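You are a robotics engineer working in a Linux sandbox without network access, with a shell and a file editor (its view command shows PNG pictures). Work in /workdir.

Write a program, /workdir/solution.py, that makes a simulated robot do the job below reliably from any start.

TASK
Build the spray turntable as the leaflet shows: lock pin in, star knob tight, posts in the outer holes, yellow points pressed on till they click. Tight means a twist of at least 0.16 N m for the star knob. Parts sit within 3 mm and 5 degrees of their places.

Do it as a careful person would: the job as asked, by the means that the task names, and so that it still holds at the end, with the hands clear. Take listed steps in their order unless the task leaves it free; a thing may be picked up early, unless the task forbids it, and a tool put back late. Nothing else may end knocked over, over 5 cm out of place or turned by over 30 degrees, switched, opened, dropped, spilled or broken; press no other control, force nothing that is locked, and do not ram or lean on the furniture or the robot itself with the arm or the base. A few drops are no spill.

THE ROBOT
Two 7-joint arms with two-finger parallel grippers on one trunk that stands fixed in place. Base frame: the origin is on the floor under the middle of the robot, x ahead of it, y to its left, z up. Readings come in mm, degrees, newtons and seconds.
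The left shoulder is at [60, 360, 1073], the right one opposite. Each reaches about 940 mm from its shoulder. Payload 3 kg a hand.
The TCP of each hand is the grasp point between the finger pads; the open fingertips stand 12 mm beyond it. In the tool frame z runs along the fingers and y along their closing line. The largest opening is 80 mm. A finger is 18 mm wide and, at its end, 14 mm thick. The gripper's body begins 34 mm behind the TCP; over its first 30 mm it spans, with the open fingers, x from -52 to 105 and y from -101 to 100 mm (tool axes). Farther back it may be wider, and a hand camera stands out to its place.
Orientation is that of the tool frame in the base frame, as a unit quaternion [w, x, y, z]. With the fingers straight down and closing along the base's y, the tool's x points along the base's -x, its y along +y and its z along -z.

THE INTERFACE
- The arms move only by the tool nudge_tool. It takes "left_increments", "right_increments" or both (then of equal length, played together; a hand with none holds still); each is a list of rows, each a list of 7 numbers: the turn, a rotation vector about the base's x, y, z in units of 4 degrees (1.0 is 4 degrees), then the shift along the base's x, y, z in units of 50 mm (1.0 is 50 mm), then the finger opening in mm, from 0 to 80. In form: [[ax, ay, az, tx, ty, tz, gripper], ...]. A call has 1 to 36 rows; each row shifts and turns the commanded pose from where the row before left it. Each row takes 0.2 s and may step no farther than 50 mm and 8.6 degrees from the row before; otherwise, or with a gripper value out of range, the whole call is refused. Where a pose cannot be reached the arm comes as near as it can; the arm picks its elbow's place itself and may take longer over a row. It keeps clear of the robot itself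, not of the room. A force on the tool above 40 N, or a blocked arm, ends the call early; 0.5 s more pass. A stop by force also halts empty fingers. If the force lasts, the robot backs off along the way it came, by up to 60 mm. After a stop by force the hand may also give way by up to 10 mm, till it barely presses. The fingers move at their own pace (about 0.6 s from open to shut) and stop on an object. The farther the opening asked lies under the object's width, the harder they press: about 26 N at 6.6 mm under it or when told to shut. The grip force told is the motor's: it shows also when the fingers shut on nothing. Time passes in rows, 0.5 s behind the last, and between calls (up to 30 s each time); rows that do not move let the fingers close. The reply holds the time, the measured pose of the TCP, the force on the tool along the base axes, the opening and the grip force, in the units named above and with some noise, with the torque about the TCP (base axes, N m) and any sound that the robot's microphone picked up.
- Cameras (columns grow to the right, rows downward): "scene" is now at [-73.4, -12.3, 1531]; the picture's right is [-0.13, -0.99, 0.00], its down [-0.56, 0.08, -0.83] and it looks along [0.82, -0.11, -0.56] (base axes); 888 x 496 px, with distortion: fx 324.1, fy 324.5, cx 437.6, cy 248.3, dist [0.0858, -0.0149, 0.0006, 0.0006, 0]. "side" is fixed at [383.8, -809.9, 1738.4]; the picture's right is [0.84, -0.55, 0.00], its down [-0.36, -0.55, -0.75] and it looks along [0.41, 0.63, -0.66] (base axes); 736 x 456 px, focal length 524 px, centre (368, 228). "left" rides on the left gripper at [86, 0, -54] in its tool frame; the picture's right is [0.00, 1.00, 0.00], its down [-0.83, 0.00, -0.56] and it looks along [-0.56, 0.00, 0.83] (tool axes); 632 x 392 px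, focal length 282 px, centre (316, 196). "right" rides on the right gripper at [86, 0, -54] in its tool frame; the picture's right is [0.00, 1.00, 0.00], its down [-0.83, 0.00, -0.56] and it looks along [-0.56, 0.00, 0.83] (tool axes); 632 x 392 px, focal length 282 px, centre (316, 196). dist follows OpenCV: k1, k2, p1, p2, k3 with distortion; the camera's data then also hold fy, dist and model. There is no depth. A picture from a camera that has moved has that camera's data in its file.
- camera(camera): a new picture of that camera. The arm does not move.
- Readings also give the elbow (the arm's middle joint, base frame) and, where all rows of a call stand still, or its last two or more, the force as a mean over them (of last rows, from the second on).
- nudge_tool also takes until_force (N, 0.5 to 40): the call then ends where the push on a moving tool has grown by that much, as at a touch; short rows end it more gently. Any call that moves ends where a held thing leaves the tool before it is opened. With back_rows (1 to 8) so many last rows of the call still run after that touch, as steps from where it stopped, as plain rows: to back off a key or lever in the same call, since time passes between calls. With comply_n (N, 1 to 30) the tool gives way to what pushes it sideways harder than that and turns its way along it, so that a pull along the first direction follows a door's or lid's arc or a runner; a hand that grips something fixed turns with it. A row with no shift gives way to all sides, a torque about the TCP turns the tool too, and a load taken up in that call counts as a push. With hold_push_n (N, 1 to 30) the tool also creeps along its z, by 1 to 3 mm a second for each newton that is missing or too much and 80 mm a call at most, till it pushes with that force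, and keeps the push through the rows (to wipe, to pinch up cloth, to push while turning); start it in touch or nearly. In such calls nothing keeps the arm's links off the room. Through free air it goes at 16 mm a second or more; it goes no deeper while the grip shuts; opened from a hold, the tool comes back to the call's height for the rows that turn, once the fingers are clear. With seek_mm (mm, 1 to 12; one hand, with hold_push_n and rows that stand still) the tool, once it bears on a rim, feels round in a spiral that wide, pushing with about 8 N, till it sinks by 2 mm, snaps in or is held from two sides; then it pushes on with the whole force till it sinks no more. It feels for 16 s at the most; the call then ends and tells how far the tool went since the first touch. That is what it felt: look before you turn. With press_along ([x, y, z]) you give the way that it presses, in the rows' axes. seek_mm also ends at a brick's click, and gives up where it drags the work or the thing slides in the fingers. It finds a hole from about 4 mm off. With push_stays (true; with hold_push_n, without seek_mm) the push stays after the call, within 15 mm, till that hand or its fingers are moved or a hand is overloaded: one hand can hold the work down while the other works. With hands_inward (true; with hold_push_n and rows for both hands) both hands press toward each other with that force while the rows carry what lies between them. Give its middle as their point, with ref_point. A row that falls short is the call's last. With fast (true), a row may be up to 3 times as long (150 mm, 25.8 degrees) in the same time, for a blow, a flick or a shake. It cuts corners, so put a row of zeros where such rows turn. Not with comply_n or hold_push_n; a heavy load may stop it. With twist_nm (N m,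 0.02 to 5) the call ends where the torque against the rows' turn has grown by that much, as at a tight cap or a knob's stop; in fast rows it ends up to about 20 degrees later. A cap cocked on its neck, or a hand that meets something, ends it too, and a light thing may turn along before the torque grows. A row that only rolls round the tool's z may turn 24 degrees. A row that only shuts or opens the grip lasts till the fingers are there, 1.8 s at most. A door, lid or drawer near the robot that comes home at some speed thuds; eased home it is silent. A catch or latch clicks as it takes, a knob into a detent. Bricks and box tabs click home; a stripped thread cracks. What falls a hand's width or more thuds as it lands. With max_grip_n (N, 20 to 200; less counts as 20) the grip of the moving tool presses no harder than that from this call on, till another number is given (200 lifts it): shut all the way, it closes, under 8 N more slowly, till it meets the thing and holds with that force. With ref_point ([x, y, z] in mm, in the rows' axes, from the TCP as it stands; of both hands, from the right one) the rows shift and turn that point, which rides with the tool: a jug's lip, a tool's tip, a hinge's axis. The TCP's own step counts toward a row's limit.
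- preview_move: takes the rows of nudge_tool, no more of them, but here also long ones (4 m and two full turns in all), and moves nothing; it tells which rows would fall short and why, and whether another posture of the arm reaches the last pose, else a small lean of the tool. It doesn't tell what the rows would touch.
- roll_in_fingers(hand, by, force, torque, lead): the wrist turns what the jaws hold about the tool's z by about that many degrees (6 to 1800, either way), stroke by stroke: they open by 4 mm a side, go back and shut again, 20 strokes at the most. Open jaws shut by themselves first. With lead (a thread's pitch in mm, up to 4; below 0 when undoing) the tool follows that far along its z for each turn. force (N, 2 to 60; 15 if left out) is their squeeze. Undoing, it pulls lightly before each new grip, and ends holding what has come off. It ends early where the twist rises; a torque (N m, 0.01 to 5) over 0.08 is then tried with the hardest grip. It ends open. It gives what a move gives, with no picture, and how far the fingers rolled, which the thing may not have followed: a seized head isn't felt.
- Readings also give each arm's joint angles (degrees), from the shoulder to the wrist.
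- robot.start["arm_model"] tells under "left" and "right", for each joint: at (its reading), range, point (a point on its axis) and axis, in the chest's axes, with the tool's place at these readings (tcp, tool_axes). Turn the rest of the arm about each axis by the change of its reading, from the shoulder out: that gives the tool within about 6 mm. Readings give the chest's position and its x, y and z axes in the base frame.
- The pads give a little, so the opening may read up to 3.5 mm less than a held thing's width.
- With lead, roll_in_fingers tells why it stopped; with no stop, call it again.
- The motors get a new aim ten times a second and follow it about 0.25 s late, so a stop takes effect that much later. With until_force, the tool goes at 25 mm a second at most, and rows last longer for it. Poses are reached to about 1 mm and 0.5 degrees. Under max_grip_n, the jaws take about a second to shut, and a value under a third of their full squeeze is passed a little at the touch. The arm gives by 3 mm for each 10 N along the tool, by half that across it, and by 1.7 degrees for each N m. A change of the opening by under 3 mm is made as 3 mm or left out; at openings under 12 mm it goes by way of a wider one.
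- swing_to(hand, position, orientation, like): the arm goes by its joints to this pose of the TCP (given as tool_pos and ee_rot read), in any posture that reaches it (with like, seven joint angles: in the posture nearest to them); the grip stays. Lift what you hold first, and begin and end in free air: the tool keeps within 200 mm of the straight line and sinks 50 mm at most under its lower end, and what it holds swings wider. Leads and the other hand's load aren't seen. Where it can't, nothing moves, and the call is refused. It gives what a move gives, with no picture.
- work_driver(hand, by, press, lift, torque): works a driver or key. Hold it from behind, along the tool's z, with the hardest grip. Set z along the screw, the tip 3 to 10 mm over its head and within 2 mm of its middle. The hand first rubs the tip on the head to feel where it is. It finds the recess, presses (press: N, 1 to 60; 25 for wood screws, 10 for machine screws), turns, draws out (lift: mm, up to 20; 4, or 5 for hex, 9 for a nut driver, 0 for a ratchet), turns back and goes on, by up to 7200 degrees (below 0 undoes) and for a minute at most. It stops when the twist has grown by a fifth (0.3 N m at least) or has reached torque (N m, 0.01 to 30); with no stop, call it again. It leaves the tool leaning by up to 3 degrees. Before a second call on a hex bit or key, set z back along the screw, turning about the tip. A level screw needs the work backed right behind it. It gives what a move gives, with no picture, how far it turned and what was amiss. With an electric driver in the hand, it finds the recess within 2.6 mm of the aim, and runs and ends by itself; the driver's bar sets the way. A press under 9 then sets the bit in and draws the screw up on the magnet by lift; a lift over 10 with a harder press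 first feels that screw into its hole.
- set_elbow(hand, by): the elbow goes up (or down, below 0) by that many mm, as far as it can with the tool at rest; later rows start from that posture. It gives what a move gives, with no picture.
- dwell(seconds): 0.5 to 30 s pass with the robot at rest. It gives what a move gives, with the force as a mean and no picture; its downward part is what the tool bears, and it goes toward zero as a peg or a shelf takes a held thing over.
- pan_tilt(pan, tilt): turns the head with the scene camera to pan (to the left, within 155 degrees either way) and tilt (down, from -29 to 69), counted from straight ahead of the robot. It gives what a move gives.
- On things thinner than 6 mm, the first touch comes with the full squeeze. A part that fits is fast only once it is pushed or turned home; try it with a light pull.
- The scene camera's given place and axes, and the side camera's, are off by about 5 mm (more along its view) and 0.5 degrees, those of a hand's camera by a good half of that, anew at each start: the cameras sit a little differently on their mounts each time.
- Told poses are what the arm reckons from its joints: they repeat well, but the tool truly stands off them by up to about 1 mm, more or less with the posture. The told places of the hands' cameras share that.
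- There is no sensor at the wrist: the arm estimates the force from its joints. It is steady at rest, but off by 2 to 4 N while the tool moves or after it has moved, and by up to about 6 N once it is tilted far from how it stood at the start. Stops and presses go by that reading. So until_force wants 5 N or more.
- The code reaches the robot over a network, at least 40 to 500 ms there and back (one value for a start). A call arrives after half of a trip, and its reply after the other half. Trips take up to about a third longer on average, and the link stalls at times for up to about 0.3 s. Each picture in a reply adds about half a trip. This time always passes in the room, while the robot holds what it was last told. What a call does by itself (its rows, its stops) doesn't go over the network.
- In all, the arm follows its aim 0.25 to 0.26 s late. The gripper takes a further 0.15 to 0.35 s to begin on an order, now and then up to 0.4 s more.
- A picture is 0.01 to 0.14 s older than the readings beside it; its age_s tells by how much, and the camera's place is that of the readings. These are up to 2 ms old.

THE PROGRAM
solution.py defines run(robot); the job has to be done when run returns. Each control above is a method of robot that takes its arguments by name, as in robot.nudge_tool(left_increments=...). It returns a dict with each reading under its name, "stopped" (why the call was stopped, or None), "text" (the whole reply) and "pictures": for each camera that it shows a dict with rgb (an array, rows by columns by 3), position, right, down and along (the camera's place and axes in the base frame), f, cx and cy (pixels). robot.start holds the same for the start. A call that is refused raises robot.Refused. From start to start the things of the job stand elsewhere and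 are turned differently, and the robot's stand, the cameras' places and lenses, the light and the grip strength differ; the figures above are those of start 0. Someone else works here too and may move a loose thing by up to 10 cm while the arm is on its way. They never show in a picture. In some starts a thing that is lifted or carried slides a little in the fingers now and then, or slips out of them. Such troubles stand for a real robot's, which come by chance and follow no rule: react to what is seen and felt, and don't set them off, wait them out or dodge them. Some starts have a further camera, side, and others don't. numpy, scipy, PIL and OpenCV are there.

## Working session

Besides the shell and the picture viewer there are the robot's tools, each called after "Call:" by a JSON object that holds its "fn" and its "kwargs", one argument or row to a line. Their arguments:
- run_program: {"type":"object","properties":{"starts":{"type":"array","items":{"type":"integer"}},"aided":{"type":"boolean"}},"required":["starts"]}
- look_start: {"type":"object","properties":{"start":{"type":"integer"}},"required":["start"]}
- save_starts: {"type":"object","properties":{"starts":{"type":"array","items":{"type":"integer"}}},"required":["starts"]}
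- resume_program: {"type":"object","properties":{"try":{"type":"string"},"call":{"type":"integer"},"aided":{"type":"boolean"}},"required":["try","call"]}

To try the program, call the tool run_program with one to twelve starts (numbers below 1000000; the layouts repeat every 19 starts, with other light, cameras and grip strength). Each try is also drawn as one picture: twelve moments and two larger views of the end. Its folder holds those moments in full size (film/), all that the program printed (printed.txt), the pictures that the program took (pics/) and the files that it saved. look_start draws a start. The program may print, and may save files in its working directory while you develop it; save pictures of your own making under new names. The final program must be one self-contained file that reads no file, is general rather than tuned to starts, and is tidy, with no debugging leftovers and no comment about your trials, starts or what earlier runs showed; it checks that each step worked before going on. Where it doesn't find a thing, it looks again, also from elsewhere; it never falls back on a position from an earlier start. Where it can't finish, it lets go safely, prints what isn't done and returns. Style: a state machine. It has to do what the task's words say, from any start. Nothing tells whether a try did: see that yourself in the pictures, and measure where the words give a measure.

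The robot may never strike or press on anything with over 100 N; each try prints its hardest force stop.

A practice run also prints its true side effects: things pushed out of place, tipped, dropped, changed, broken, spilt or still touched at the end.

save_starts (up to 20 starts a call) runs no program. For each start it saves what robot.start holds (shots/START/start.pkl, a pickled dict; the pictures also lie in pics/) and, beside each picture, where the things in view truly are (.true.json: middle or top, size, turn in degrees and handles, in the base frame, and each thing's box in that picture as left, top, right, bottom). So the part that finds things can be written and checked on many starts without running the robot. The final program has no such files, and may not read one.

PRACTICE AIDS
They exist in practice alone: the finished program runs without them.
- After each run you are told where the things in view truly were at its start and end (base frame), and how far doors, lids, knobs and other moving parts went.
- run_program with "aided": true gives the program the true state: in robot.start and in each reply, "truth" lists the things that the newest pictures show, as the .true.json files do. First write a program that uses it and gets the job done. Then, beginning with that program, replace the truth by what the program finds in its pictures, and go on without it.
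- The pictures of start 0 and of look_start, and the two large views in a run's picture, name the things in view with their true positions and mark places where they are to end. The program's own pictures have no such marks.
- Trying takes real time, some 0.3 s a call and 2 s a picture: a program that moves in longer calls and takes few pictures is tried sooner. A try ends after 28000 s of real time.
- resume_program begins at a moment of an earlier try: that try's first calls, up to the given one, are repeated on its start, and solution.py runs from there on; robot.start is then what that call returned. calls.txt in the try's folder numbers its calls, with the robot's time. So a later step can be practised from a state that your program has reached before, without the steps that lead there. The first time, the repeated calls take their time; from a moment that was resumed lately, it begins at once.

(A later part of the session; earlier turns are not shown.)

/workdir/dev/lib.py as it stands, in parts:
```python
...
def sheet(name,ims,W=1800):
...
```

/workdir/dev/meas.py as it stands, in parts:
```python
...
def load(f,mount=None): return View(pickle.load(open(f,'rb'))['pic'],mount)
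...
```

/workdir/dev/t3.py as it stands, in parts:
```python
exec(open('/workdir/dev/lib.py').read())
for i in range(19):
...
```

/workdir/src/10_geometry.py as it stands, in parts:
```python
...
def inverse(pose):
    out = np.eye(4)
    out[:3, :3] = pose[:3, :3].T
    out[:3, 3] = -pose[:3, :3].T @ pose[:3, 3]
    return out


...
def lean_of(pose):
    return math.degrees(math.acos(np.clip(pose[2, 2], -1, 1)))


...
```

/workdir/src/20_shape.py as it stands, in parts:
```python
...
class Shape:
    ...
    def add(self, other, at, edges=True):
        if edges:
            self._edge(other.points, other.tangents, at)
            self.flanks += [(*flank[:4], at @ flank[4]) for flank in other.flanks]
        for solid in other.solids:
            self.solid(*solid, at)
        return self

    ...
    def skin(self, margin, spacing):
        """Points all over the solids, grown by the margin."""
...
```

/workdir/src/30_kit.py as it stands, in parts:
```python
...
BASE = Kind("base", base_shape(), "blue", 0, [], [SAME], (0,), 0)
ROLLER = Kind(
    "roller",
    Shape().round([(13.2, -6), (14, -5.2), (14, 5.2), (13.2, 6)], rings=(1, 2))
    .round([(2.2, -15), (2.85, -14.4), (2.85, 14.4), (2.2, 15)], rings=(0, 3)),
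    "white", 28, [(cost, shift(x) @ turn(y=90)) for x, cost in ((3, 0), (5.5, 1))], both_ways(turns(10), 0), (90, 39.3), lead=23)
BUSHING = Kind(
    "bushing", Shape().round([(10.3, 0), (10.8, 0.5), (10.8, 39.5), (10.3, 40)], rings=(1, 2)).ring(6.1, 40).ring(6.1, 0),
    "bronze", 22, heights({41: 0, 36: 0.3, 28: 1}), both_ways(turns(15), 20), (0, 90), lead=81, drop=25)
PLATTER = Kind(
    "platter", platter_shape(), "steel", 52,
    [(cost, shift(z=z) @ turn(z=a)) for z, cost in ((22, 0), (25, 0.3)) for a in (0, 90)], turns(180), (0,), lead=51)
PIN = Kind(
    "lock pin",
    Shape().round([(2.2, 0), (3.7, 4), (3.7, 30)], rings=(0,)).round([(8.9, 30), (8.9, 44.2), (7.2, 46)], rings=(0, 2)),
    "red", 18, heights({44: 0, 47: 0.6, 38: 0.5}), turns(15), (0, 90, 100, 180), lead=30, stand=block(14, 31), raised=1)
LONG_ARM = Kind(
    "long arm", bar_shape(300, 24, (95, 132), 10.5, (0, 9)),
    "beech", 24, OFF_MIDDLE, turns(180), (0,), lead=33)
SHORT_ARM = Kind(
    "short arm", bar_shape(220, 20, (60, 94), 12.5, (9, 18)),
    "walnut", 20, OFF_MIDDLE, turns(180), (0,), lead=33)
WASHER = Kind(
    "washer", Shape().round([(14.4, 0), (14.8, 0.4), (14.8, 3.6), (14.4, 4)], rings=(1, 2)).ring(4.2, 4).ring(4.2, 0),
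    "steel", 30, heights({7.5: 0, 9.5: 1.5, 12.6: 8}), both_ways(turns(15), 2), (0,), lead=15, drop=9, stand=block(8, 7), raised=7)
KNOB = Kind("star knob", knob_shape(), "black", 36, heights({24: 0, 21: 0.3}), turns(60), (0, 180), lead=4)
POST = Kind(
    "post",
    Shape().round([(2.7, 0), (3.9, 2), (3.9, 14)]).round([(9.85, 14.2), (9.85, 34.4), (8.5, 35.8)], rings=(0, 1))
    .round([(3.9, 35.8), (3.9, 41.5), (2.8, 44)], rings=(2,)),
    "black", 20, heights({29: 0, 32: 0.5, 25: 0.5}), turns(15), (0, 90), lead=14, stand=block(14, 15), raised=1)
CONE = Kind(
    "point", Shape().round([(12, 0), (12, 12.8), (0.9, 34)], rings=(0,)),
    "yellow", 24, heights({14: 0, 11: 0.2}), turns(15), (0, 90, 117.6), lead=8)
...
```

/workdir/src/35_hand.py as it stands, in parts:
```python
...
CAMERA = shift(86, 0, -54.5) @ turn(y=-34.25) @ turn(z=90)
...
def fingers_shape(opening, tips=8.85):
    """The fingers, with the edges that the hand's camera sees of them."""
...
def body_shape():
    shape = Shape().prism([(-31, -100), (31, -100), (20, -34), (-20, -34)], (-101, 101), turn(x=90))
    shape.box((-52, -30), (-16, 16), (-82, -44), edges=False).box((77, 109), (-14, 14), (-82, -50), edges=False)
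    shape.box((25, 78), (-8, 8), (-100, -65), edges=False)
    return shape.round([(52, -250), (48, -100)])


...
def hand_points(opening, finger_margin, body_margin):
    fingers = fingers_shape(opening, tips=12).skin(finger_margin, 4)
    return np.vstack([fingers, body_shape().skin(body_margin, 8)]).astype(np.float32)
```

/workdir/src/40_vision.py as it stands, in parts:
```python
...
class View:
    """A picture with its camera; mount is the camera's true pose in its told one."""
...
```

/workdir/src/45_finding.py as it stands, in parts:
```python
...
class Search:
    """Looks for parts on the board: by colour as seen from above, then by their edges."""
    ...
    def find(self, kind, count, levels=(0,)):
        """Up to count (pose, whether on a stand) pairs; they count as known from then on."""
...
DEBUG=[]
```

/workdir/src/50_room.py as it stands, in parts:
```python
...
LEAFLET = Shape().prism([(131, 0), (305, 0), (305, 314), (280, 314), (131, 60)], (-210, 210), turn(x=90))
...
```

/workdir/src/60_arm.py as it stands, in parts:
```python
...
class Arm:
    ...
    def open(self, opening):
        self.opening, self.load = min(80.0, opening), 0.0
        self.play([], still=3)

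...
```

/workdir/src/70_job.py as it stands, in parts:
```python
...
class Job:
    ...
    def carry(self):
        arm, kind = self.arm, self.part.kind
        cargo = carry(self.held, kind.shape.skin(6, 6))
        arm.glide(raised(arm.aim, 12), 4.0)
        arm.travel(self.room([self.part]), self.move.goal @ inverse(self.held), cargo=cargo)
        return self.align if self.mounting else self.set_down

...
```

```bash
cd /workdir && cat src/70_job.py dev/tail.py dev/build.py dev/lib.py
```

```text
# ----------------------------------------------------------------------------
# The job, as a state machine: each state is a method that returns the next one
# ----------------------------------------------------------------------------

class GiveUp(Exception):
    """The job cannot be finished."""


class Job:
    MOST_TRIES = 6
    MOST_TROUBLES = 25
    SEEN = 0.33

    def __init__(self, robot):
        self.robot = robot
        self.arms = [Arm(robot, "left"), Arm(robot, "right")]
        self.arm = self.base = self.step = self.part = self.move = self.held = self.seat = None
        self.parts, self.stands, self.steps = [], [], leaflet_steps(None)
        self.mounting = self.secured = False
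        self.surveys = self.troubles = 0

    def run(self):
        state = self.find_base
        while state:
            try:
                state = state()
            except (Trouble, self.robot.Refused) as trouble:
                print(f"{state.__name__}: {trouble}")
                self.troubles += 1
                state = None if state == self.finish else self.recover
                if state and self.troubles > self.MOST_TROUBLES:
                    state = self.finish
            except GiveUp as reason:
                print(f"giving up: {reason}")
                state = self.finish
        left = [step.name for step in self.steps if step.part is None]
        print("not done: " + "; ".join(left) if left else "the turntable is built")

    # --- what is known of the bench ------------------------------------------

    def things(self, but=()):
        parts = [(part.kind.shape, part.pose) for part in self.parts if part not in but]
        return [(LEAFLET, self.base.pose)] + self.stands + parts

    def room(self, but=()):
        return Room(self.base.pose, self.things(but))

    def loose(self, kind):
        return [part for part in self.parts if part.kind is kind and part.host is None]

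    def sight_host(self, views, host, cargo=()):
        """The host's pose as these pictures show it, with all that it carries; its own turn is kept."""
        group = [part for part in self.parts if host.carries(part) and part is not self.part]
        shape = merged([(part.kind.shape, part.pose) for part in group], host.pose, edges=True)
        around = self.things(group + [self.part]) + list(cargo)
        starts = grid() if host is self.base else grid(rz=(-1.5, 0, 1.5))
        pose, share = refine(views, shape, host.pose, (1, 1, 0.5, 0.01, 0.01, 1), around, starts=starts)
        if share < self.SEEN:
            return None
        if host is not self.base:
            host.local = host.local @ turn(z=wrap(yaw_of(pose) - yaw_of(host.pose)))
        return pose

    def sight_held(self, view):
        """Updates the held part's pose in the tool; False if it is not seen there."""
        kind, pose = self.part.kind, view.tool @ self.held
        found, share = refine([view], kind.shape, pose, (0.5, 0.5, 0.5, 0.2, 1, 0.2), (), view.tool, (4,) + FINE)
        starts = grid(x=(-4, 0, 4), z=(-4, 0, 4), ry=(-8, 0, 8))
        slid, slid_share = refine([view], kind.shape, pose, (5, 0.5, 5, 0.5, 10, 0.5), (), view.tool, starts=starts)
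        if slid_share > 1.15 * share:
            found, share = slid, slid_share
        if share > self.SEEN:
            self.held = inverse(view.tool) @ found
        return share > self.SEEN

    # --- ways of the arms ----------------------------------------------------

    def park(self, arm):
        spot = arm.reach.shoulder + (330, 0.2 * arm.reach.shoulder[1], 240)
        pose = shift(*spot) @ leaning(heading(spot - arm.reach.shoulder), (0, 0))
        if gap(arm.aim, pose) > 30 and self.base:
            arm.travel(self.room(), pose)
        elif gap(arm.aim, pose) > 30:
            arm.glide(raised(pose, max(arm.aim[2, 3] - pose[2, 3], 0)), 30.0)

    def look_at(self, arm, target, yaw, distance, opening=80):
        room = self.room()
        pose, _ = viewpoints(arm.reach, room, target, yaw, distance)
        arm.travel(room, pose, opening)
        arm.play([], still=2)
        return arm.look()

    def nearest_arm(self, target, distance):
        room = self.room()
        return min(self.arms, key=lambda arm: arm.fee + viewpoints(
            arm.reach, room, target, heading(target - arm.reach.shoulder), distance)[1])

    def use(self, arm):
        """Makes way for an arm, and before its first work finds how its camera sits."""
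        if arm is not self.arm:
            self.park(self.arms[1 - self.arms.index(arm)])
            self.arm = arm
        if arm.mount is None:
            target = carry(self.base.pose, 25 * UP)
            out = heading(target - arm.reach.shoulder)
            plan = ((0, 320, 80), (65, 240, 80), (0, 230, 30), (-65, 240, 55))
            shots = [(self.look_at(arm, target, out + yaw, far, opening), arm.width) for yaw, far, opening in plan]
            mount, pose, share = calibrate(shots, self.base.pose)
            if share < 0.4:
                raise Trouble("the hand's camera does not show the base where it was expected")
            if not any(other.mount is not None for other in self.arms):
                self.base.local = pose
            arm.mount, arm.fee = mount, 0.0

    # --- states: finding -----------------------------------------------------

    def find_base(self):
        def pictures():
            yield from self.robot.start["pictures"].values()
            for arm in self.arms:
                self.park(arm)
            for pan, tilt in itertools.product((0, -40, 40, -80, 80), (35, 55)):
                self.robot.pan_tilt(pan=pan, tilt=tilt)
                yield self.robot.camera(camera="scene")["pictures"]["scene"]

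        found = next(filter(None, (spot_base(View(picture)) for picture in pictures())), None)
        if found is None:
            raise GiveUp("the blue base is nowhere in view")
        self.base = Part(BASE, found[0])
        self.parts, self.steps = [self.base], leaflet_steps(self.base)
        return self.survey

    def survey(self):
        """Looks over the whole board for the parts that are not mounted, each time from other places."""
        sway = (0, 25, -25, 45, -45)[self.surveys % 5]
        self.surveys += 1
        views = []
        for side in (1, -1):
            spots = [(40, 320 * side, -15), (-10, 230 * side, 15)] + [(0, 40 * side, 0)] * (self.surveys > 1)
            for x, y, yaw in spots:
                target = carry(self.base.pose, (x, y, 10))
                self.use(self.nearest_arm(target, 280))
                views.append(self.look_at(self.arm, target, yaw_of(self.base.pose) + yaw + sway, 280))
        self.parts = [part for part in self.parts if part is self.base or part.host]
        search = Search(views, self.base.pose, self.things())
        for kind in (PLATTER, ROLLER, KNOB, POST, CONE, PIN, BUSHING, WASHER, LONG_ARM, SHORT_ARM):
            wanted = sum(step.kind is kind and step.part is None for step in self.steps)
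            for pose, on_stand in search.find(kind, wanted) if wanted else ():
                self.parts.append(Part(kind, pose))
                stand = raised(pose, -kind.raised)
                if on_stand and all(gap(stand, other) > 15 for _, other in self.stands):
                    self.stands.append((kind.stand, stand))
        return self.choose

    def choose(self):
        """Takes the next step of the leaflet and plans a move for it."""
        self.part = self.held = None
        self.step = step = next((step for step in self.steps if step.part is None), None)
        if step is None:
            return self.finish
        step.tries += 1
        if step.tries > self.MOST_TRIES:
            raise GiveUp(f"{step.name} did not work in {self.MOST_TRIES} tries")
        if not self.loose(step.kind):
            return self.survey
        for self.mounting, plan in ((True, functools.partial(best_move, mounting=True)), (False, best_detour)):
            moves = [(plan(self.arms, self.room([part]), part.kind, part.pose, step.place), part)
                     for part in self.loose(step.kind)]
            self.move, part = min(moves, key=lambda option: option[0].cost)
            if self.move.arm:
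                self.part, part.local = part, self.move.source
                return self.approach
        print(f"no grasp suits the {step.kind.name} as it lies")
        return self.survey

    # --- states: bringing a part to its seat -----------------------------------

    def approach(self):
        """Looks at the part once more from just above it."""
        arm, part, move = self.move.arm, self.part, self.move
        self.use(arm)
        opening = min(80, part.kind.width + OPEN_BY)
        self.seat = self.step.place
        if self.mounting and part.kind is PLATTER:
            arm.travel(self.room(), raised(move.goal @ move.grip, part.kind.lead + 10), opening)
            host = self.sight_host([arm.look()], self.base, [(part.kind.shape, part.pose)])
            self.seat = self.seat if host is None else host @ self.step.seat
        arm.travel(self.room(), raised(part.pose @ move.grip, LOOK_FROM), opening)
        pose, share = refine([arm.look()], part.kind.shape, part.pose, LEVEL, self.things([part]),
                             shift(*carry(part.pose, part.kind.middle)), starts=grid((-2, 0, 2), (-2, 0, 2)))
        if share < self.SEEN:
            raise Trouble(f"the {part.kind.name} is not where it was")
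        part.local = pose
        return self.grasp

    def grasp(self):
        arm, part = self.arm, self.part
        tool = part.pose @ self.move.grip
        arm.settle(raised(tool, arm.aim[2, 3] - tool[2, 3]), 0.7)
        if arm.glide(raised(tool, 2), 5.0, until_force=10):
            raise Trouble("the fingers met something on the way down")
        arm.settle(tool, 0.5)
        arm.shut(part.kind.width)
        self.held = inverse(self.move.grip)
        return self.carry

    def carry(self):
        arm, kind = self.arm, self.part.kind
        cargo = carry(self.held, kind.shape.skin(6, 6))
        arm.glide(raised(arm.aim, 12), 4.0)
        arm.travel(self.room([self.part]), self.move.goal @ inverse(self.held), cargo=cargo)
        return self.align if self.mounting else self.set_down

    def align(self):
        """Sees the part in the fingers and its seat in one picture, and brings the one over the other."""
        arm, kind, step = self.arm, self.part.kind, self.step
        relative = inverse(step.place) @ self.move.goal
        for _ in range(3):
            view = arm.look()
            if not self.sight_held(view):
                raise Trouble(f"the {kind.name} is not seen in the fingers")
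            host = None
            if kind is not PLATTER:
                host = self.sight_host([view], step.host.part, [(kind.shape, view.tool @ self.held)])
            self.seat = self.seat if host is None else host @ step.seat
            self.goal = self.seat @ relative
            over = raised(self.seat @ relative, kind.lead + 6 - (self.goal[2, 3] - self.seat[2, 3])) @ inverse(self.held)
            far = gap(arm.tool, over) > 2.5 or np.linalg.norm(rotation_between(arm.tool, over)) > 3
            arm.settle(raised(over, 3 * far))
            if not far:
                break
        return self.insert

    def insert(self):
        arm, kind = self.arm, self.part.kind
        tool = self.goal @ inverse(self.held)
        dropped = self.goal[2, 3] > self.seat[2, 3] + 0.5
        arm.glide(raised(arm.aim, tool[2, 3] - arm.aim[2, 3] - (0 if dropped else 4)), 2.5, until_force=8)
        slack = 3.0 if kind in (KNOB, CONE) else 1.3
        if arm.tool[2, 3] - tool[2, 3] > slack:
            arm.play([], still=3, hold_push_n=10, seek_mm=3, press_along=[0, 0, -1])
        self.sight_held(arm.look())
        short = (arm.tool @ self.held)[2, 3] - self.goal[2, 3]
        if short > slack + 1:
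            arm.glide(raised(arm.aim, kind.lead + 8 - short), 6.0)
            self.step.tries += 1
            if self.step.tries > self.MOST_TRIES:
                raise GiveUp(f"the {kind.name} does not go home")
            print(f"the {kind.name} stopped {short:.1f} mm short of its seat")
            return self.align
        return {KNOB: self.tighten, CONE: self.click}.get(kind, self.release)

    def tighten(self):
        """Screws the knob down, stroke by stroke, until it resists with well over the twist asked for."""
        arm, room = self.arm, self.room([self.part])
        knob, grip = arm.aim @ self.held, inverse(self.held)
        angles = np.arange(-240, 121, 10)
        tools = np.array([nudged(knob, 0, 0, 0, angle) @ grip for angle in angles])
        easy = stand_costs(room, arm.reach, tools, KNOB.width + OPEN_BY, 0) < OUT_OF_REACH
        low = max([angle for angle in angles[~easy] if angle < 0], default=-250) + 10
        high = min([angle for angle in angles[~easy] if angle > 0], default=130) - 10
        high = max(high, 0) // STROKE * STROKE
        low = max(-STROKE * max(-low // STROKE, 1), high - 240)
        angle = turned = 0.0

        def way(start, end, sink):
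            along = np.linspace(start, end, math.ceil(abs(end - start) / (6 if sink else 8.4)) + 1)[1:]
            return [nudged(knob, 0, 0, -THREAD_PITCH / 360 * (turned + sink * (start - a)), a) @ grip for a in along]

        while turned < 360 * (THREAD_START + 3 - KNOB_HOME) / THREAD_PITCH:
            stop = arm.play(way(angle, low, 1), still=1, twist_nm=0.3)
            reached = low + wrap(yaw_of(arm.tool @ self.held) - yaw_of(knob) - low - 130) + 130
            turned += angle - reached
            twisting = arm.reading("wrist_torque")[2]
            arm.open(KNOB.width + OPEN_BY)
            twisting -= arm.reading("wrist_torque")[2]
            print(f"stroke to {reached:.0f}, turned {turned:.0f}, twist {twisting:.2f}, {stop}")
            if stop and twisting > 0.25:
                return self.release
            angle = reached + (high - reached) // STROKE * STROKE
            arm.play(way(reached, angle, 0), still=1)
            arm.shut(KNOB.width)
        raise Trouble("the knob does not get tight")

    def click(self):
        """Presses the point on until it snaps."""
        arm = self.arm
        arm.play([], still=2)
        rest = arm.reading("contact_force")[2]
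        for _ in range(16):
            arm.glide(raised(arm.aim, -2), still=2)
            if arm.heard("snap"):
                arm.glide(raised(arm.tool, 0), 4.0)
                return self.release
            if arm.reading("contact_force")[2] - rest > 31:
                break
        raise Trouble("the point did not click")

    def set_down(self):
        self.sight_held(self.arm.look())
        tool = self.move.goal @ inverse(self.held)
        self.arm.settle(raised(tool, 10), 1.0)
        self.arm.glide(raised(tool, -3), 2.0, until_force=6)
        return self.release

    def release(self):
        arm, part = self.arm, self.part
        part.local = self.move.goal
        arm.open(arm.width + LET_GO_BY + 1)
        self.held = None
        arm.glide(raised(arm.aim, 15), 5.0)
        arm.glide(raised(arm.aim, LOOK_FROM - 20), still=2)
        return self.verify if self.mounting else self.choose

    def verify(self):
        """Checks in a picture that the part sits in its seat."""
        part, step = self.part, self.step
        seat = shift(z=KNOB_HOME) if part.kind is KNOB else step.seat
        views = [self.arm.look()]
        host = self.sight_host(views, step.host.part, [(part.kind.shape, step.host.part.pose @ seat)])
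        place = (step.host.part.pose if host is None else host) @ seat
        starts = grid(rz=range(0, 60, 10)) if part.kind is KNOB else grid()
        around = [(shape, place @ inverse(step.host.part.pose @ seat) @ pose) for shape, pose in self.things([part])]
        pose, share = refine(views, part.kind.shape, place, (0.3, 0.3, 2, 1, 1, 3), around, starts=starts)
        miss = np.linalg.norm(carry(pose, part.kind.middle) - carry(place, part.kind.middle))
        lean = lean_of(inverse(place) @ pose)
        print(f"{step.name}: off by {miss:.1f} mm, {lean:.1f} degrees, share {share:.2f}")
        if share < self.SEEN or miss > 2.5 or lean > 4.5:
            part.local = pose
            raise Trouble(f"the {part.kind.name} is not seen in its seat")
        turned = 0 if part.kind.is_round else wrap(yaw_of(pose) - yaw_of(place))
        part.host, part.local, step.part = step.host.part, seat @ turn(z=turned), part
        return self.choose

    # --- states: trouble and the end -------------------------------------------

    def recover(self):
        raise GiveUp("no recovery")

    def finish(self):
        for arm in self.arms:
            self.park(arm)


def run(robot):
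    Job(robot).run()


# ======== development harness ========
import pickle, time as _time, os as _os
np.set_printoptions(precision=2, suppress=True, linewidth=200)
_KNOWN = ('time', 'left_', 'right_', 'chest', 'head pan', 'left joints', 'right joints', 'truth')
class _Spy:
    def __init__(s, robot): s.r = robot; s.start = robot.start; s.Refused = robot.Refused; s.n = 0; s.truth = robot.start.get('truth'); s.job = None; s.t = 0; s.pics = 0
    def __getattr__(s, name):
        f = getattr(s.r, name)
        def call(**kw):
            rep = f(**kw); s.n += 1
            s.t = rep.get('time', s.t)
            if rep.get('truth'): s.truth = rep['truth']
            if name == 'camera':
                p = dict(rep['pictures'][kw['camera']]); p['rgb'] = cv2.imencode('.png', p['rgb'])[1]
                j = s.job; a = j.arm
                pickle.dump({'pic': p, 'truth': rep.get('truth'), 'mount': a and a.mount, 'width': a and a.width, 'held': j.held, 'kind': j.part and j.part.kind.name, 'state': s.state, 'step': j.step and j.step.name,
                             'parts': [(q.kind.name, q.pose) for q in j.parts]}, open('v%03d.pkl' % s.n, 'wb'))
                print('      pic', s.n)
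            elif name != 'preview_move':
                extra = [l for l in rep['text'].split('\n') if l and not l.startswith(_KNOWN) and not l.startswith('stops so far')]
                if extra:
                    h = 'left' if 'left_increments' in kw or kw.get('hand') == 'left' else 'right'
                    print('      #%d' % s.n, [k for k in kw if 'incr' not in k], [e[:170] for e in extra], rep[h + '_tool_pos'], rep[h + '_contact_force'])
            return rep
        return call
_NAMES = {'roller': 'nylon roller', 'bushing': 'bronze bushing', 'platter': 'platter', 'lock pin': 'lock pin', 'long arm': 'long arm', 'short arm': 'short arm', 'washer': 'thick washer', 'star knob': 'star knob', 'post': 'riser post', 'point': 'cone point'}
def _err(spy, kind, pose):
    if not spy.truth: return ''
    c = carry(pose, kind.middle); T = [t for t in spy.truth if t['name'] == _NAMES.get(kind.name)]
    if not T: return 'err ?'
    t = min(T, key=lambda t: np.linalg.norm(c - t['centre']))
    return 'err %s tilt %s' % (c - t['centre'], t.get('tilt'))
def _vec(T): return np.r_[T[:3, 3], np.degrees(Rotation.from_matrix(T[:3, :3]).as_rotvec())]
def _wrap_state(name):
    f = getattr(Job, name)
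    def g(self, *a, **k):
        spy = self.robot; spy.state = name; t0 = _time.process_time()
        if name == 'choose': _dump(self)
        r = f(self, *a, **k)
        msg = ''
        if name == 'survey':
            msg = '\n' + '\n'.join('    %s %s lean %.0f %s' % (p.kind.name, carry(inverse(self.base.pose) @ p.pose, p.kind.middle), lean_of(p.pose), _err(spy, p.kind, p.pose)) for p in self.parts if p.host is None)
            msg += '\n    base %s yaw %.2f ' % (self.base.pose[:3, 3], yaw_of(self.base.pose)) + ' '.join('%s %s' % (a.name, _vec(a.mount)) for a in self.arms if a.mount is not None)
        if name == 'choose' and self.part is not None:
            m = self.move; d = lambda T: 'yaw %.0f lean %.0f' % (yaw_and_lean(T)[0], np.linalg.norm(yaw_and_lean(T)[1]))
            msg = '== %s: %s cost %.1f grip %s %s -> %s mounting %s' % (self.step.name, m.arm.name, m.cost, m.grip[:3, 3], d(m.source @ m.grip), d(m.goal @ m.grip), self.mounting)
        if name == 'approach': msg = _err(spy, self.part.kind, self.part.pose)
        if name == 'grasp': msg = 'w %.1f gf %.0f q %s' % (self.arm.width, self.arm.reading('gripper_force'), self.arm.reading('joint angles').round())
        if name in ('align', 'insert') and self.held is not None:
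            msg = 'inhand %s seat %s' % (_vec(self.held @ self.move.grip), self.seat[:3, 3] - self.step.place[:3, 3])
            if name == 'insert': msg += ' at %s q %s' % ((self.arm.tool @ self.held)[:3, 3] - self.goal[:3, 3], self.arm.reading('joint angles').round())
        print('[%d t%.0f c%.1f] %s %s' % (spy.n, spy.t, _time.process_time() - t0, name, msg))
        return r
    g.__name__ = name
    setattr(Job, name, g)
for _n in STATES: _wrap_state(_n)
_refine = refine
def refine(views, shape, pose, spread, *a, **k):
    r = _refine(views, shape, pose, spread, *a, **k)
    import sys
    who = sys._getframe(1).f_code.co_name
    if who in ('sight_host', 'sight_held', 'approach', 'verify'):
        D = r[0] @ inverse(pose); print('      %s q%.2f d %s r %s' % (who, r[1], r[0][:3, 3] - pose[:3, 3], _vec(D)[3:]))
    return r
def _dump(j):
    idx = lambda p: None if p is None else j.parts.index(p)
    pickle.dump({'parts': [(p.kind.name, p.local, idx(p.host)) for p in j.parts], 'steps': [idx(s.part) for s in j.steps], 'stands': [(next(k.name for k in KINDS if k.stand is s), p) for s, p in j.stands],
                 'arms': [(a.mount, a.fee) for a in j.arms], 'arm': j.arm and j.arms.index(j.arm), 'surveys': j.surveys}, open('s%03d.pkl' % j.robot.n, 'wb'))
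def _load(j, f):
    d = pickle.load(open(f, 'rb')); K = {k.name: k for k in KINDS + (BASE,)}
    j.parts = [Part(K[n], l) for n, l, _ in d['parts']]
    for p, (_, _, h) in zip(j.parts, d['parts']): p.host = None if h is None else j.parts[h]
    j.base = j.parts[0]; j.steps = leaflet_steps(j.base)
    for s, i in zip(j.steps, d['steps']): s.part = None if i is None else j.parts[i]
    j.stands = [(K[n].stand, p) for n, p in d['stands']]
    for a, (m, fee) in zip(j.arms, d['arms']): a.mount, a.fee = m, fee
    j.arm = None if d['arm'] is None else j.arms[d['arm']]; j.surveys = d['surveys']
def run(robot):
    spy = _Spy(robot)
    if RESUME and 'arm_model' not in robot.start:
        robot.start['arm_model'] = pickle.load(open('/workdir/shots/0/start.pkl', 'rb'))['arm_model']
    job = Job(spy); spy.job = job
    if RESUME:
        _load(job, RESUME); spy.n = int(RESUME[-7:-4]); job.find_base = job.choose
    job.run()
import sys,glob
# build.py final | dev [resume.pkl] [extra.py]
src='\n\n'.join(open(f).read().rstrip('\n')+'\n' for f in sorted(glob.glob('/workdir/src/*.py')))
if sys.argv[1]=='dev':
    res=[a for a in sys.argv[2:] if a.endswith('.pkl')]
    src+="\nRESUME=%r\nSTATES=[n for n in 'find_base survey choose approach grasp carry align insert tighten click set_down release verify inspect recover finish'.split() if hasattr(Job,n)]\n"%('/workdir/'+res[0] if res else None)
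    src+=open('/workdir/dev/tail.py').read()
    for a in sys.argv[2:]:
        if a.endswith('.py'): src+='\n'+open(a).read()
open('/workdir/solution.py','w').write(src); compile(src,'solution.py','exec'); print(len(src.splitlines()),'lines')
import pickle,sys,glob,json,time,os
for f in sorted(glob.glob('/workdir/src/*.py')): exec(compile(open(f).read(),f,'exec'))
np.set_printoptions(precision=2,suppress=True,linewidth=170)
def overlay(view, items, sc=4, pad=15, rot=True, crop=True, colours=None):
    im=cv2.resize(view.rgb[:,:,::-1].astype(np.uint8),None,fx=sc,fy=sc,interpolation=cv2.INTER_CUBIC)
    allp=[np.zeros((0,2))]
    for i,(shape,pose) in enumerate(items):
        _,px,_=visible_edges(view,shape,inverse(view.pose)@pose,limit=5000)
        allp.append(px)
        for p in px[::1 if sc>2 else 2]:
            q=np.round((p+0.5)*sc-0.5).astype(int); im[q[1],q[0]:q[0]+(2 if sc>2 else 1)]=colours[i] if colours else (0,255,0)
    allp=np.vstack(allp)
    if len(allp) and crop:
        lo=(np.maximum(allp.min(0)-pad,0)*sc).astype(int); hi=((allp.max(0)+pad)*sc).astype(int)
        im=im[lo[1]:hi[1],lo[0]:hi[0]]
    return np.ascontiguousarray(im[::-1,::-1]) if rot else im
def sheet(name,ims,W=1800):
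    rows=[];cur=[];w=0
    for i in ims:
        if i.shape[1]>W: i=i[:,:W]
        if w+i.shape[1]>W and cur: rows.append(cur);cur=[];w=0
        cur.append(i);w+=i.shape[1]
    rows.append(cur);out=[]
    for r in rows:
        H=max(i.shape[0] for i in r); m=np.hstack([np.pad(i,((0,H-i.shape[0]),(0,0),(0,0))) for i in r]); out.append(m)
    W=max(m.shape[1] for m in out)
    cv2.imwrite(f'/workdir/pics/{name}.png',np.vstack([np.pad(m,((0,0),(0,W-m.shape[1]),(0,0))) for m in out]))
LAYOUT={1:(605,-35),4:(605,-35),0:(755,-85),5:(755,-85),8:(755,-85),11:(755,-35),13:(755,-35),6:(705,-85),15:(705,-85),18:(705,-85),12:(705,-35),7:(655,-85),17:(655,-85),16:(655,15),3:(605,15),9:(605,-85),10:(605,-135),14:(605,-135)}
def true_base(start):
    k=start%19
    return shift(296.8,-558.3,976)@turn(z=-45) if k==2 else shift(*LAYOUT[k],976)
def true_parts(B):
    L=[(ROLLER,shift(-80,y,14)@turn(y=90)) for y in (211,269,327,385)]
    L+=[(BUSHING,shift(-10,385)),(PLATTER,shift(125,315)),(PIN,shift(-10,200,1)),(LONG_ARM,shift(50,-395)),(SHORT_ARM,shift(15,-335)),(WASHER,shift(-10,327,7)),(KNOB,shift(-10,262)@turn(z=90))]
    L+=[(POST,shift(-85+56*i,-275,1)) for i in range(4)]+[(CONE,shift(-85+56*i,-212)) for i in range(4)]
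    return [(k,B@p) for k,p in L]
```

```bash
cd /workdir && sed -n 150,260p runs/010_start1/printed.txt | cut -c1-220; ls runs/010_start1 runs/010_start1/* | head -120
```

```text
      sight_held q0.75 d [-0.32  0.3   0.8 ] r [-0.77 -0.72  0.  ]
the bushing stopped 7.6 mm short of its seat
[182 t272 c0.3] insert inhand [ 0.65  0.05 -1.23 -0.04 -0.95 -0.  ] seat [-0.28 -0.2   0.32] at [-0.45  0.56 89.  ] q [ 14.  24.  27.  82. -11.  78.  -3.]
      pic 183
      sight_held q0.84 d [-0.01 -0.    0.22] r [-0.18 -0.17  0.  ]
      sight_held q0.84 d [-0.04  0.03  0.32] r [-0.27 -0.25  0.  ]
      sight_host q0.58 d [ 0.03 -0.25  0.1 ] r [ 0.    0.   -0.08]
[188 t277 c0.4] align inhand [ 0.83  0.05 -1.45 -0.03 -1.2  -0.  ] seat [ 0.03 -0.25  0.1 ]
      #189 ['until_force'] ["stopped in row 35 (left hand): the force on the tool changed by as much as was asked; the commanded pose now lies on the row's line, as far along as the tool got"] [605.3, -36.1, 1039.7] [0.3
      #190 ['hold_push_n', 'seek_mm', 'press_along'] ['the left tool went since the first touch: [-0.7, 0.7, 0.0]', 'stopped in row 3 (left hand): it sank and bears again, or is held from two sides; the commanded pose is
      pic 191
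      sight_held q0.73 d [ 0.04 -0.15  0.07] r [-0.41 -0.37 -0.  ]
      sight_held q0.75 d [-0.06 -0.06  0.31] r [-0.62 -0.51 -0.01]
the bushing stopped 8.1 mm short of its seat
[192 t292 c0.3] insert inhand [ 1.08 -0.   -1.51 -0.   -1.75 -0.  ] seat [ 0.03 -0.25  0.1 ] at [-0.69  0.56 89.92] q [ 15.  24.  27.  81. -11.  78.  -3.]
      pic 193
      sight_held q0.84 d [ 0.09 -0.06  0.07] r [-0.11 -0.08 -0.  ]
      sight_held q0.85 d [ 0.11 -0.09  0.06] r [-0.14 -0.08 -0.  ]
      sight_host q0.57 d [-0.13 -0.13 -0.62] r [ 0.    0.   -0.07]
[194 t294 c0.4] align inhand [ 1.07  0.03 -1.57  0.02 -1.88  0.  ] seat [-0.13 -0.13 -0.62]
      #195 ['until_force'] ["stopped in row 34 (left hand): the force on the tool changed by as much as was asked; the commanded pose now lies on the row's line, as far along as the tool got"] [605.1, -36.1, 1039.5] [-0.
      #196 ['hold_push_n', 'seek_mm', 'press_along'] ['the left tool went since the first touch: [-0.8, 0.5, 0.0]', 'stopped in row 3 (left hand): it sank and bears again, or is held from two sides; the commanded pose is
      pic 197
      sight_held q0.74 d [ 0.15 -0.14  0.02] r [-0.38 -0.41 -0.  ]
      sight_held q0.75 d [ 0.08 -0.09  0.2 ] r [-0.53 -0.54 -0.  ]
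the bushing stopped 9.0 mm short of its seat
[198 t310 c0.3] insert inhand [ 1.26  0.02 -1.58  0.   -2.43 -0.  ] seat [-0.13 -0.13 -0.62] at [-0.25  0.78 88.72] q [ 16.  24.  26.  80. -11.  79.  -3.]
      pic 199
      sight_held q0.83 d [ 0.29 -0.25  0.02] r [-0.39 -0.37 -0.  ]
      sight_held q0.83 d [ 0.31 -0.29  0.03] r [-0.45 -0.39 -0.  ]
      sight_host q0.57 d [ 0.16  0.08 -0.15] r [ 0.    0.   -0.01]
[202 t313 c0.3] align inhand [ 1.27  0.06 -1.59  0.02 -2.97  0.  ] seat [ 0.16  0.08 -0.15]
      #203 ['until_force'] ["stopped in row 34 (left hand): the force on the tool changed by as much as was asked; the commanded pose now lies on the row's line, as far along as the tool got"] [605.6, -35.9, 1039.5] [1.0
      #204 ['hold_push_n', 'seek_mm', 'press_along'] ['the left tool went since the first touch: [-0.8, 0.6, 0.1]', 'stopped in row 3 (left hand): it sank and bears again, or is held from two sides; the commanded pose is
      pic 205
      sight_held q0.72 d [ 0.21 -0.24 -0.1 ] r [-0.37 -0.36  0.  ]
      sight_held q0.73 d [ 0.15 -0.19  0.06] r [-0.51 -0.42 -0.  ]
the bushing stopped 8.5 mm short of its seat
[206 t329 c0.3] insert inhand [ 1.31  0.05 -1.48  0.02 -3.48  0.  ] seat [ 0.16  0.08 -0.15] at [-0.73  0.22 90.29] q [ 17.  25.  25.  78. -11.  81.  -3.]
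      pic 207
      sight_held q0.85 d [ 0.06 -0.07  0.08] r [-0.07 -0.09  0.  ]
      sight_held q0.85 d [ 0.08 -0.06  0.09] r [-0.06 -0.14  0.  ]
      sight_host q0.58 d [-0.14 -0.26 -0.18] r [ 0.    0.   -0.05]
[212 t334 c0.4] align inhand [ 1.3   0.03 -1.56  0.01 -3.6   0.  ] seat [-0.14 -0.26 -0.18]
      #213 ['until_force'] ["stopped in row 34 (left hand): the force on the tool changed by as much as was asked; the commanded pose now lies on the row's line, as far along as the tool got"] [605.6, -36.4, 1039.7] [-0.
      #214 ['hold_push_n', 'seek_mm', 'press_along'] ['the left tool went since the first touch: [-0.8, 0.7, 0.1]', 'stopped in row 3 (left hand): it sank and bears again, or is held from two sides; the commanded pose is
      pic 215
      sight_held q0.72 d [ 0.19 -0.13 -0.09] r [-0.31 -0.27 -0.  ]
      sight_held q0.73 d [ 0.08 -0.04  0.19] r [-0.52 -0.36 -0.01]
the bushing stopped 8.5 mm short of its seat
[216 t350 c0.3] insert inhand [ 1.36  0.1  -1.46  0.04 -4.    0.  ] seat [-0.14 -0.26 -0.18] at [-0.37  0.75 89.4 ] q [ 18.  25.  24.  78. -11.  82.  -4.]
      pic 217
      sight_held q0.85 d [ 0.03 -0.11  0.08] r [-0.09 -0.09 -0.  ]
      sight_held q0.85 d [ 0.04 -0.11  0.09] r [-0.11 -0.12  0.  ]
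      sight_host q0.57 d [-0.11 -0.22 -0.21] r [ 0.    0.   -0.07]
[220 t353 c0.4] align inhand [ 1.36  0.04 -1.54  0.04 -4.13  0.  ] seat [-0.11 -0.22 -0.21]
      #221 ['until_force'] ["stopped in row 35 (left hand): the force on the tool changed by as much as was asked; the commanded pose now lies on the row's line, as far along as the tool got"] [605.6, -36.2, 1039.6] [-1.
      #222 ['hold_push_n', 'seek_mm', 'press_along'] ['the left tool went since the first touch: [-0.7, 0.3, 0.1]', 'stopped in row 3 (left hand): it sank and bears again, or is held from two sides; the commanded pose is
      pic 223
      sight_held q0.75 d [ 0.22 -0.19 -0.17] r [-0.3  -0.32 -0.  ]
      sight_held q0.75 d [ 0.23 -0.2  -0.15] r [-0.32 -0.37 -0.  ]
giving up: the bushing does not go home
[226 t375 c0.1] finish 
not done: bushing on the spindle; platter on the bushing; lock pin in; long arm in the hub; short arm in the hub; washer on the spindle; star knob tight; post 1 in its outer hole; post 2 in its outer hole; post 3 in its 
runs/010_start1/calls.txt
runs/010_start1/film.png
runs/010_start1/printed.txt
runs/010_start1/s052.pkl
runs/010_start1/s080.pkl
runs/010_start1/s103.pkl
runs/010_start1/s132.pkl
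runs/010_start1/s161.pkl
runs/010_start1/solution.py
runs/010_start1/v006.pkl
runs/010_start1/v010.pkl
runs/010_start1/v014.pkl
runs/010_start1/v018.pkl
runs/010_start1/v022.pkl
runs/010_start1/v026.pkl
runs/010_start1/v032.pkl
runs/010_start1/v036.pkl
runs/010_start1/v040.pkl
runs/010_start1/v044.pkl
runs/010_start1/v048.pkl
runs/010_start1/v052.pkl
runs/010_start1/v057.pkl
runs/010_start1/v067.pkl
runs/010_start1/v071.pkl
runs/010_start1/v073.pkl
runs/010_start1/v076.pkl
runs/010_start1/v080.pkl
runs/010_start1/v083.pkl
runs/010_start1/v092.pkl
runs/010_start1/v099.pkl
runs/010_start1/v103.pkl
runs/010_start1/v108.pkl
runs/010_start1/v121.pkl
runs/010_start1/v128.pkl
runs/010_start1/v132.pkl
runs/010_start1/v137.pkl
runs/010_start1/v150.pkl
runs/010_start1/v157.pkl
runs/010_start1/v161.pkl
runs/010_start1/v164.pkl
runs/010_start1/v174.pkl
runs/010_start1/v181.pkl
runs/010_start1/v183.pkl
runs/010_start1/v191.pkl
runs/010_start1/v193.pkl
runs/010_start1/v197.pkl
runs/010_start1/v199.pkl
runs/010_start1/v205.pkl
runs/010_start1/v207.pkl
runs/010_start1/v215.pkl
runs/010_start1/v217.pkl
runs/010_start1/v223.pkl

runs/010_start1:
calls.txt
film
film.png
pics
printed.txt
s052.pkl
s080.pkl
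s103.pkl
s132.pkl
s161.pkl
solution.py
v006.pkl
v010.pkl
v014.pkl
v018.pkl
v022.pkl
v026.pkl
v032.pkl
v036.pkl
v040.pkl
v044.pkl
v048.pkl
v052.pkl
v057.pkl
v067.pkl
v071.pkl
v073.pkl
v076.pkl
v080.pkl
v083.pkl
v092.pkl
v099.pkl
v103.pkl
v108.pkl
v121.pkl
v128.pkl
v132.pkl
v137.pkl
v150.pkl
v157.pkl
v161.pkl
v164.pkl
v174.pkl
v181.pkl
v183.pkl
v191.pkl
v193.pkl
v197.pkl
v199.pkl
v205.pkl
v207.pkl
v215.pkl
v217.pkl
v223.pkl

runs/010_start1/film:
00_0s.png
01_18s.png
02_43s.png
03_59s.png
04_89s.png
05_111s.png
06_144s.png
07_172s.png
08_214s.png
09_255s.png
```

```bash
cd /workdir && python3 - <<'E'
import re
p='src/35_hand.py'; s=open(p).read()
s=s.replace('''    return np.vstack([fingers, body_shape().skin(body_margin, 8)]).astype(np.float32)''','''    fine, coarse = body_shape().skin(body_margin, 4.5), body_shape().skin(body_margin, 10)
    return np.vstack([fingers, fine[fine[:, 2] > -46], coarse[coarse[:, 2] <= -46]]).astype(np.float32)''')
open(p,'w').write(s)
E
cat > dev/t4.py <<'E'
exec(open('/workdir/dev/lib.py').read())
print(len(hand_points(36,0.5,2.5)))
def loadv(f):
    d=pickle.load(open(f,'rb')); p=dict(d['pic']); p['rgb']=cv2.imdecode(p['rgb'],1); v=View(p,d['mount']); v.tool=v.told@inverse(CAMERA)
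    v.blind.add(fingers_shape(d['width']-1,tips=10),inverse(v.pose)@v.tool,edges=False); return v,d
R='runs/010_start1/'
vs=[loadv(R+'v%03d.pkl'%n) for n in (22,26,48,52)]
B=pickle.load(open(R+'s052.pkl','rb'))['parts'][0][1]
S=Search([v for v,_ in vs],B,[(LEAFLET,B),(BASE.shape,B)])
for k,n in ((PLATTER,1),(ROLLER,4),(KNOB,1),(POST,4),(CONE,4),(PIN,1),(BUSHING,1),(WASHER,1),(LONG_ARM,1),(SHORT_ARM,1)):
    DEBUG.clear(); S.find(k,n)
    for name,sc,pose,st,apart in DEBUG[:n+6]:
        if apart: print(name,'%.2f'%sc,carry(inverse(B)@pose,k.middle),'lean %.0f'%lean_of(pose),st)
sheet('a',[np.ascontiguousarray(v.rgb[::-1,::-1,::-1]).astype(np.uint8) for v,_ in vs],1300)
E
python3 dev/t4.py
```

```text
3490
platter 0.67 [125.66 315.13  17.85] lean 0 False
roller 0.61 [-79.25 385.4   14.  ] lean 90 False
roller 0.52 [-79.97 210.79  14.  ] lean 90 False
roller 0.51 [-79.62 327.09  14.  ] lean 90 False
roller 0.46 [-80.01 268.85  14.  ] lean 90 False
roller 0.25 [184.44 277.67  13.  ] lean 39 False
roller 0.18 [150.56 370.95  13.  ] lean 39 False
star knob 0.81 [ -9.8 262.1  13.4] lean 0 False
star knob 0.34 [ 231.45 -328.77   13.4 ] lean 0 False
star knob 0.26 [185.46 497.99  13.4 ] lean 180 False
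star knob 0.25 [183.99 498.77  13.4 ] lean 0 False
star knob 0.22 [ 224.84 -328.53   13.4 ] lean 180 False
star knob 0.22 [145.67 498.74  13.4 ] lean 0 False
post 0.78 [  85.16 -275.11   23.  ] lean 0 True
post 0.77 [  28.86 -275.17   23.  ] lean 0 True
post 0.74 [ -27.58 -275.19   23.  ] lean 0 True
post 0.44 [ 254.06 -482.01    9.85] lean 90 False
post 0.42 [154.57 496.32   9.85] lean 90 False
post 0.41 [188.45 496.76   9.85] lean 90 False
post 0.41 [151.74 496.21   9.85] lean 90 False
point 0.97 [ -83.75 -211.91   17.  ] lean 0 False
point 0.90 [ -27.43 -211.8    17.  ] lean 0 False
point 0.88 [  29.04 -211.74   17.  ] lean 0 False
point 0.88 [  85.5  -211.57   17.  ] lean 0 False
lock pin 0.67 [ -9.62 199.61  24.  ] lean 0 True
lock pin 0.55 [-52.36 -55.97  24.  ] lean 0 True
lock pin 0.49 [-46.18 -40.35  12.45] lean 100 False
lock pin 0.30 [-49.61 -45.96  23.  ] lean 180 False
lock pin 0.17 [  0.97 183.93  12.45] lean 100 False
lock pin 0.16 [ -0.19 185.07   8.9 ] lean 90 False
bushing 0.83 [ -9.64 385.19  20.  ] lean 0 False
washer 0.75 [ -9.6  327.21   9.  ] lean 0 True
washer 0.23 [-141.39  464.2     9.  ] lean 0 True
washer 0.20 [-141.44  466.96    2.  ] lean 0 False
washer 0.18 [-141.49  442.44    2.  ] lean 0 False
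washer 0.15 [-141.43  438.34    9.  ] lean 0 True
washer 0.08 [-144.06    1.46    2.  ] lean 0 False
long arm 0.89 [  51.48 -395.57    9.  ] lean 0 False
long arm 0.56 [ 111.46 -395.62    9.  ] lean 0 False
long arm 0.50 [ 153.22 -395.65    9.  ] lean 0 False
long arm 0.45 [ 217.31 -395.69    9.  ] lean 0 False
long arm 0.42 [ 241.95 -395.82    9.  ] lean 0 False
long arm 0.07 [   3.48 -498.21    9.  ] lean 0 False
short arm 0.79 [  16.41 -335.34    9.  ] lean 0 False
short arm 0.35 [-157.62 -102.17    9.  ] lean 0 False
short arm 0.34 [-157.69  -90.94    9.  ] lean 0 False
short arm 0.32 [-157.79  379.17    9.  ] lean 0 False
short arm 0.31 [-157.61  353.28    9.  ] lean 0 False
short arm 0.29 [-157.57  343.65    9.  ] lean 0 False
```

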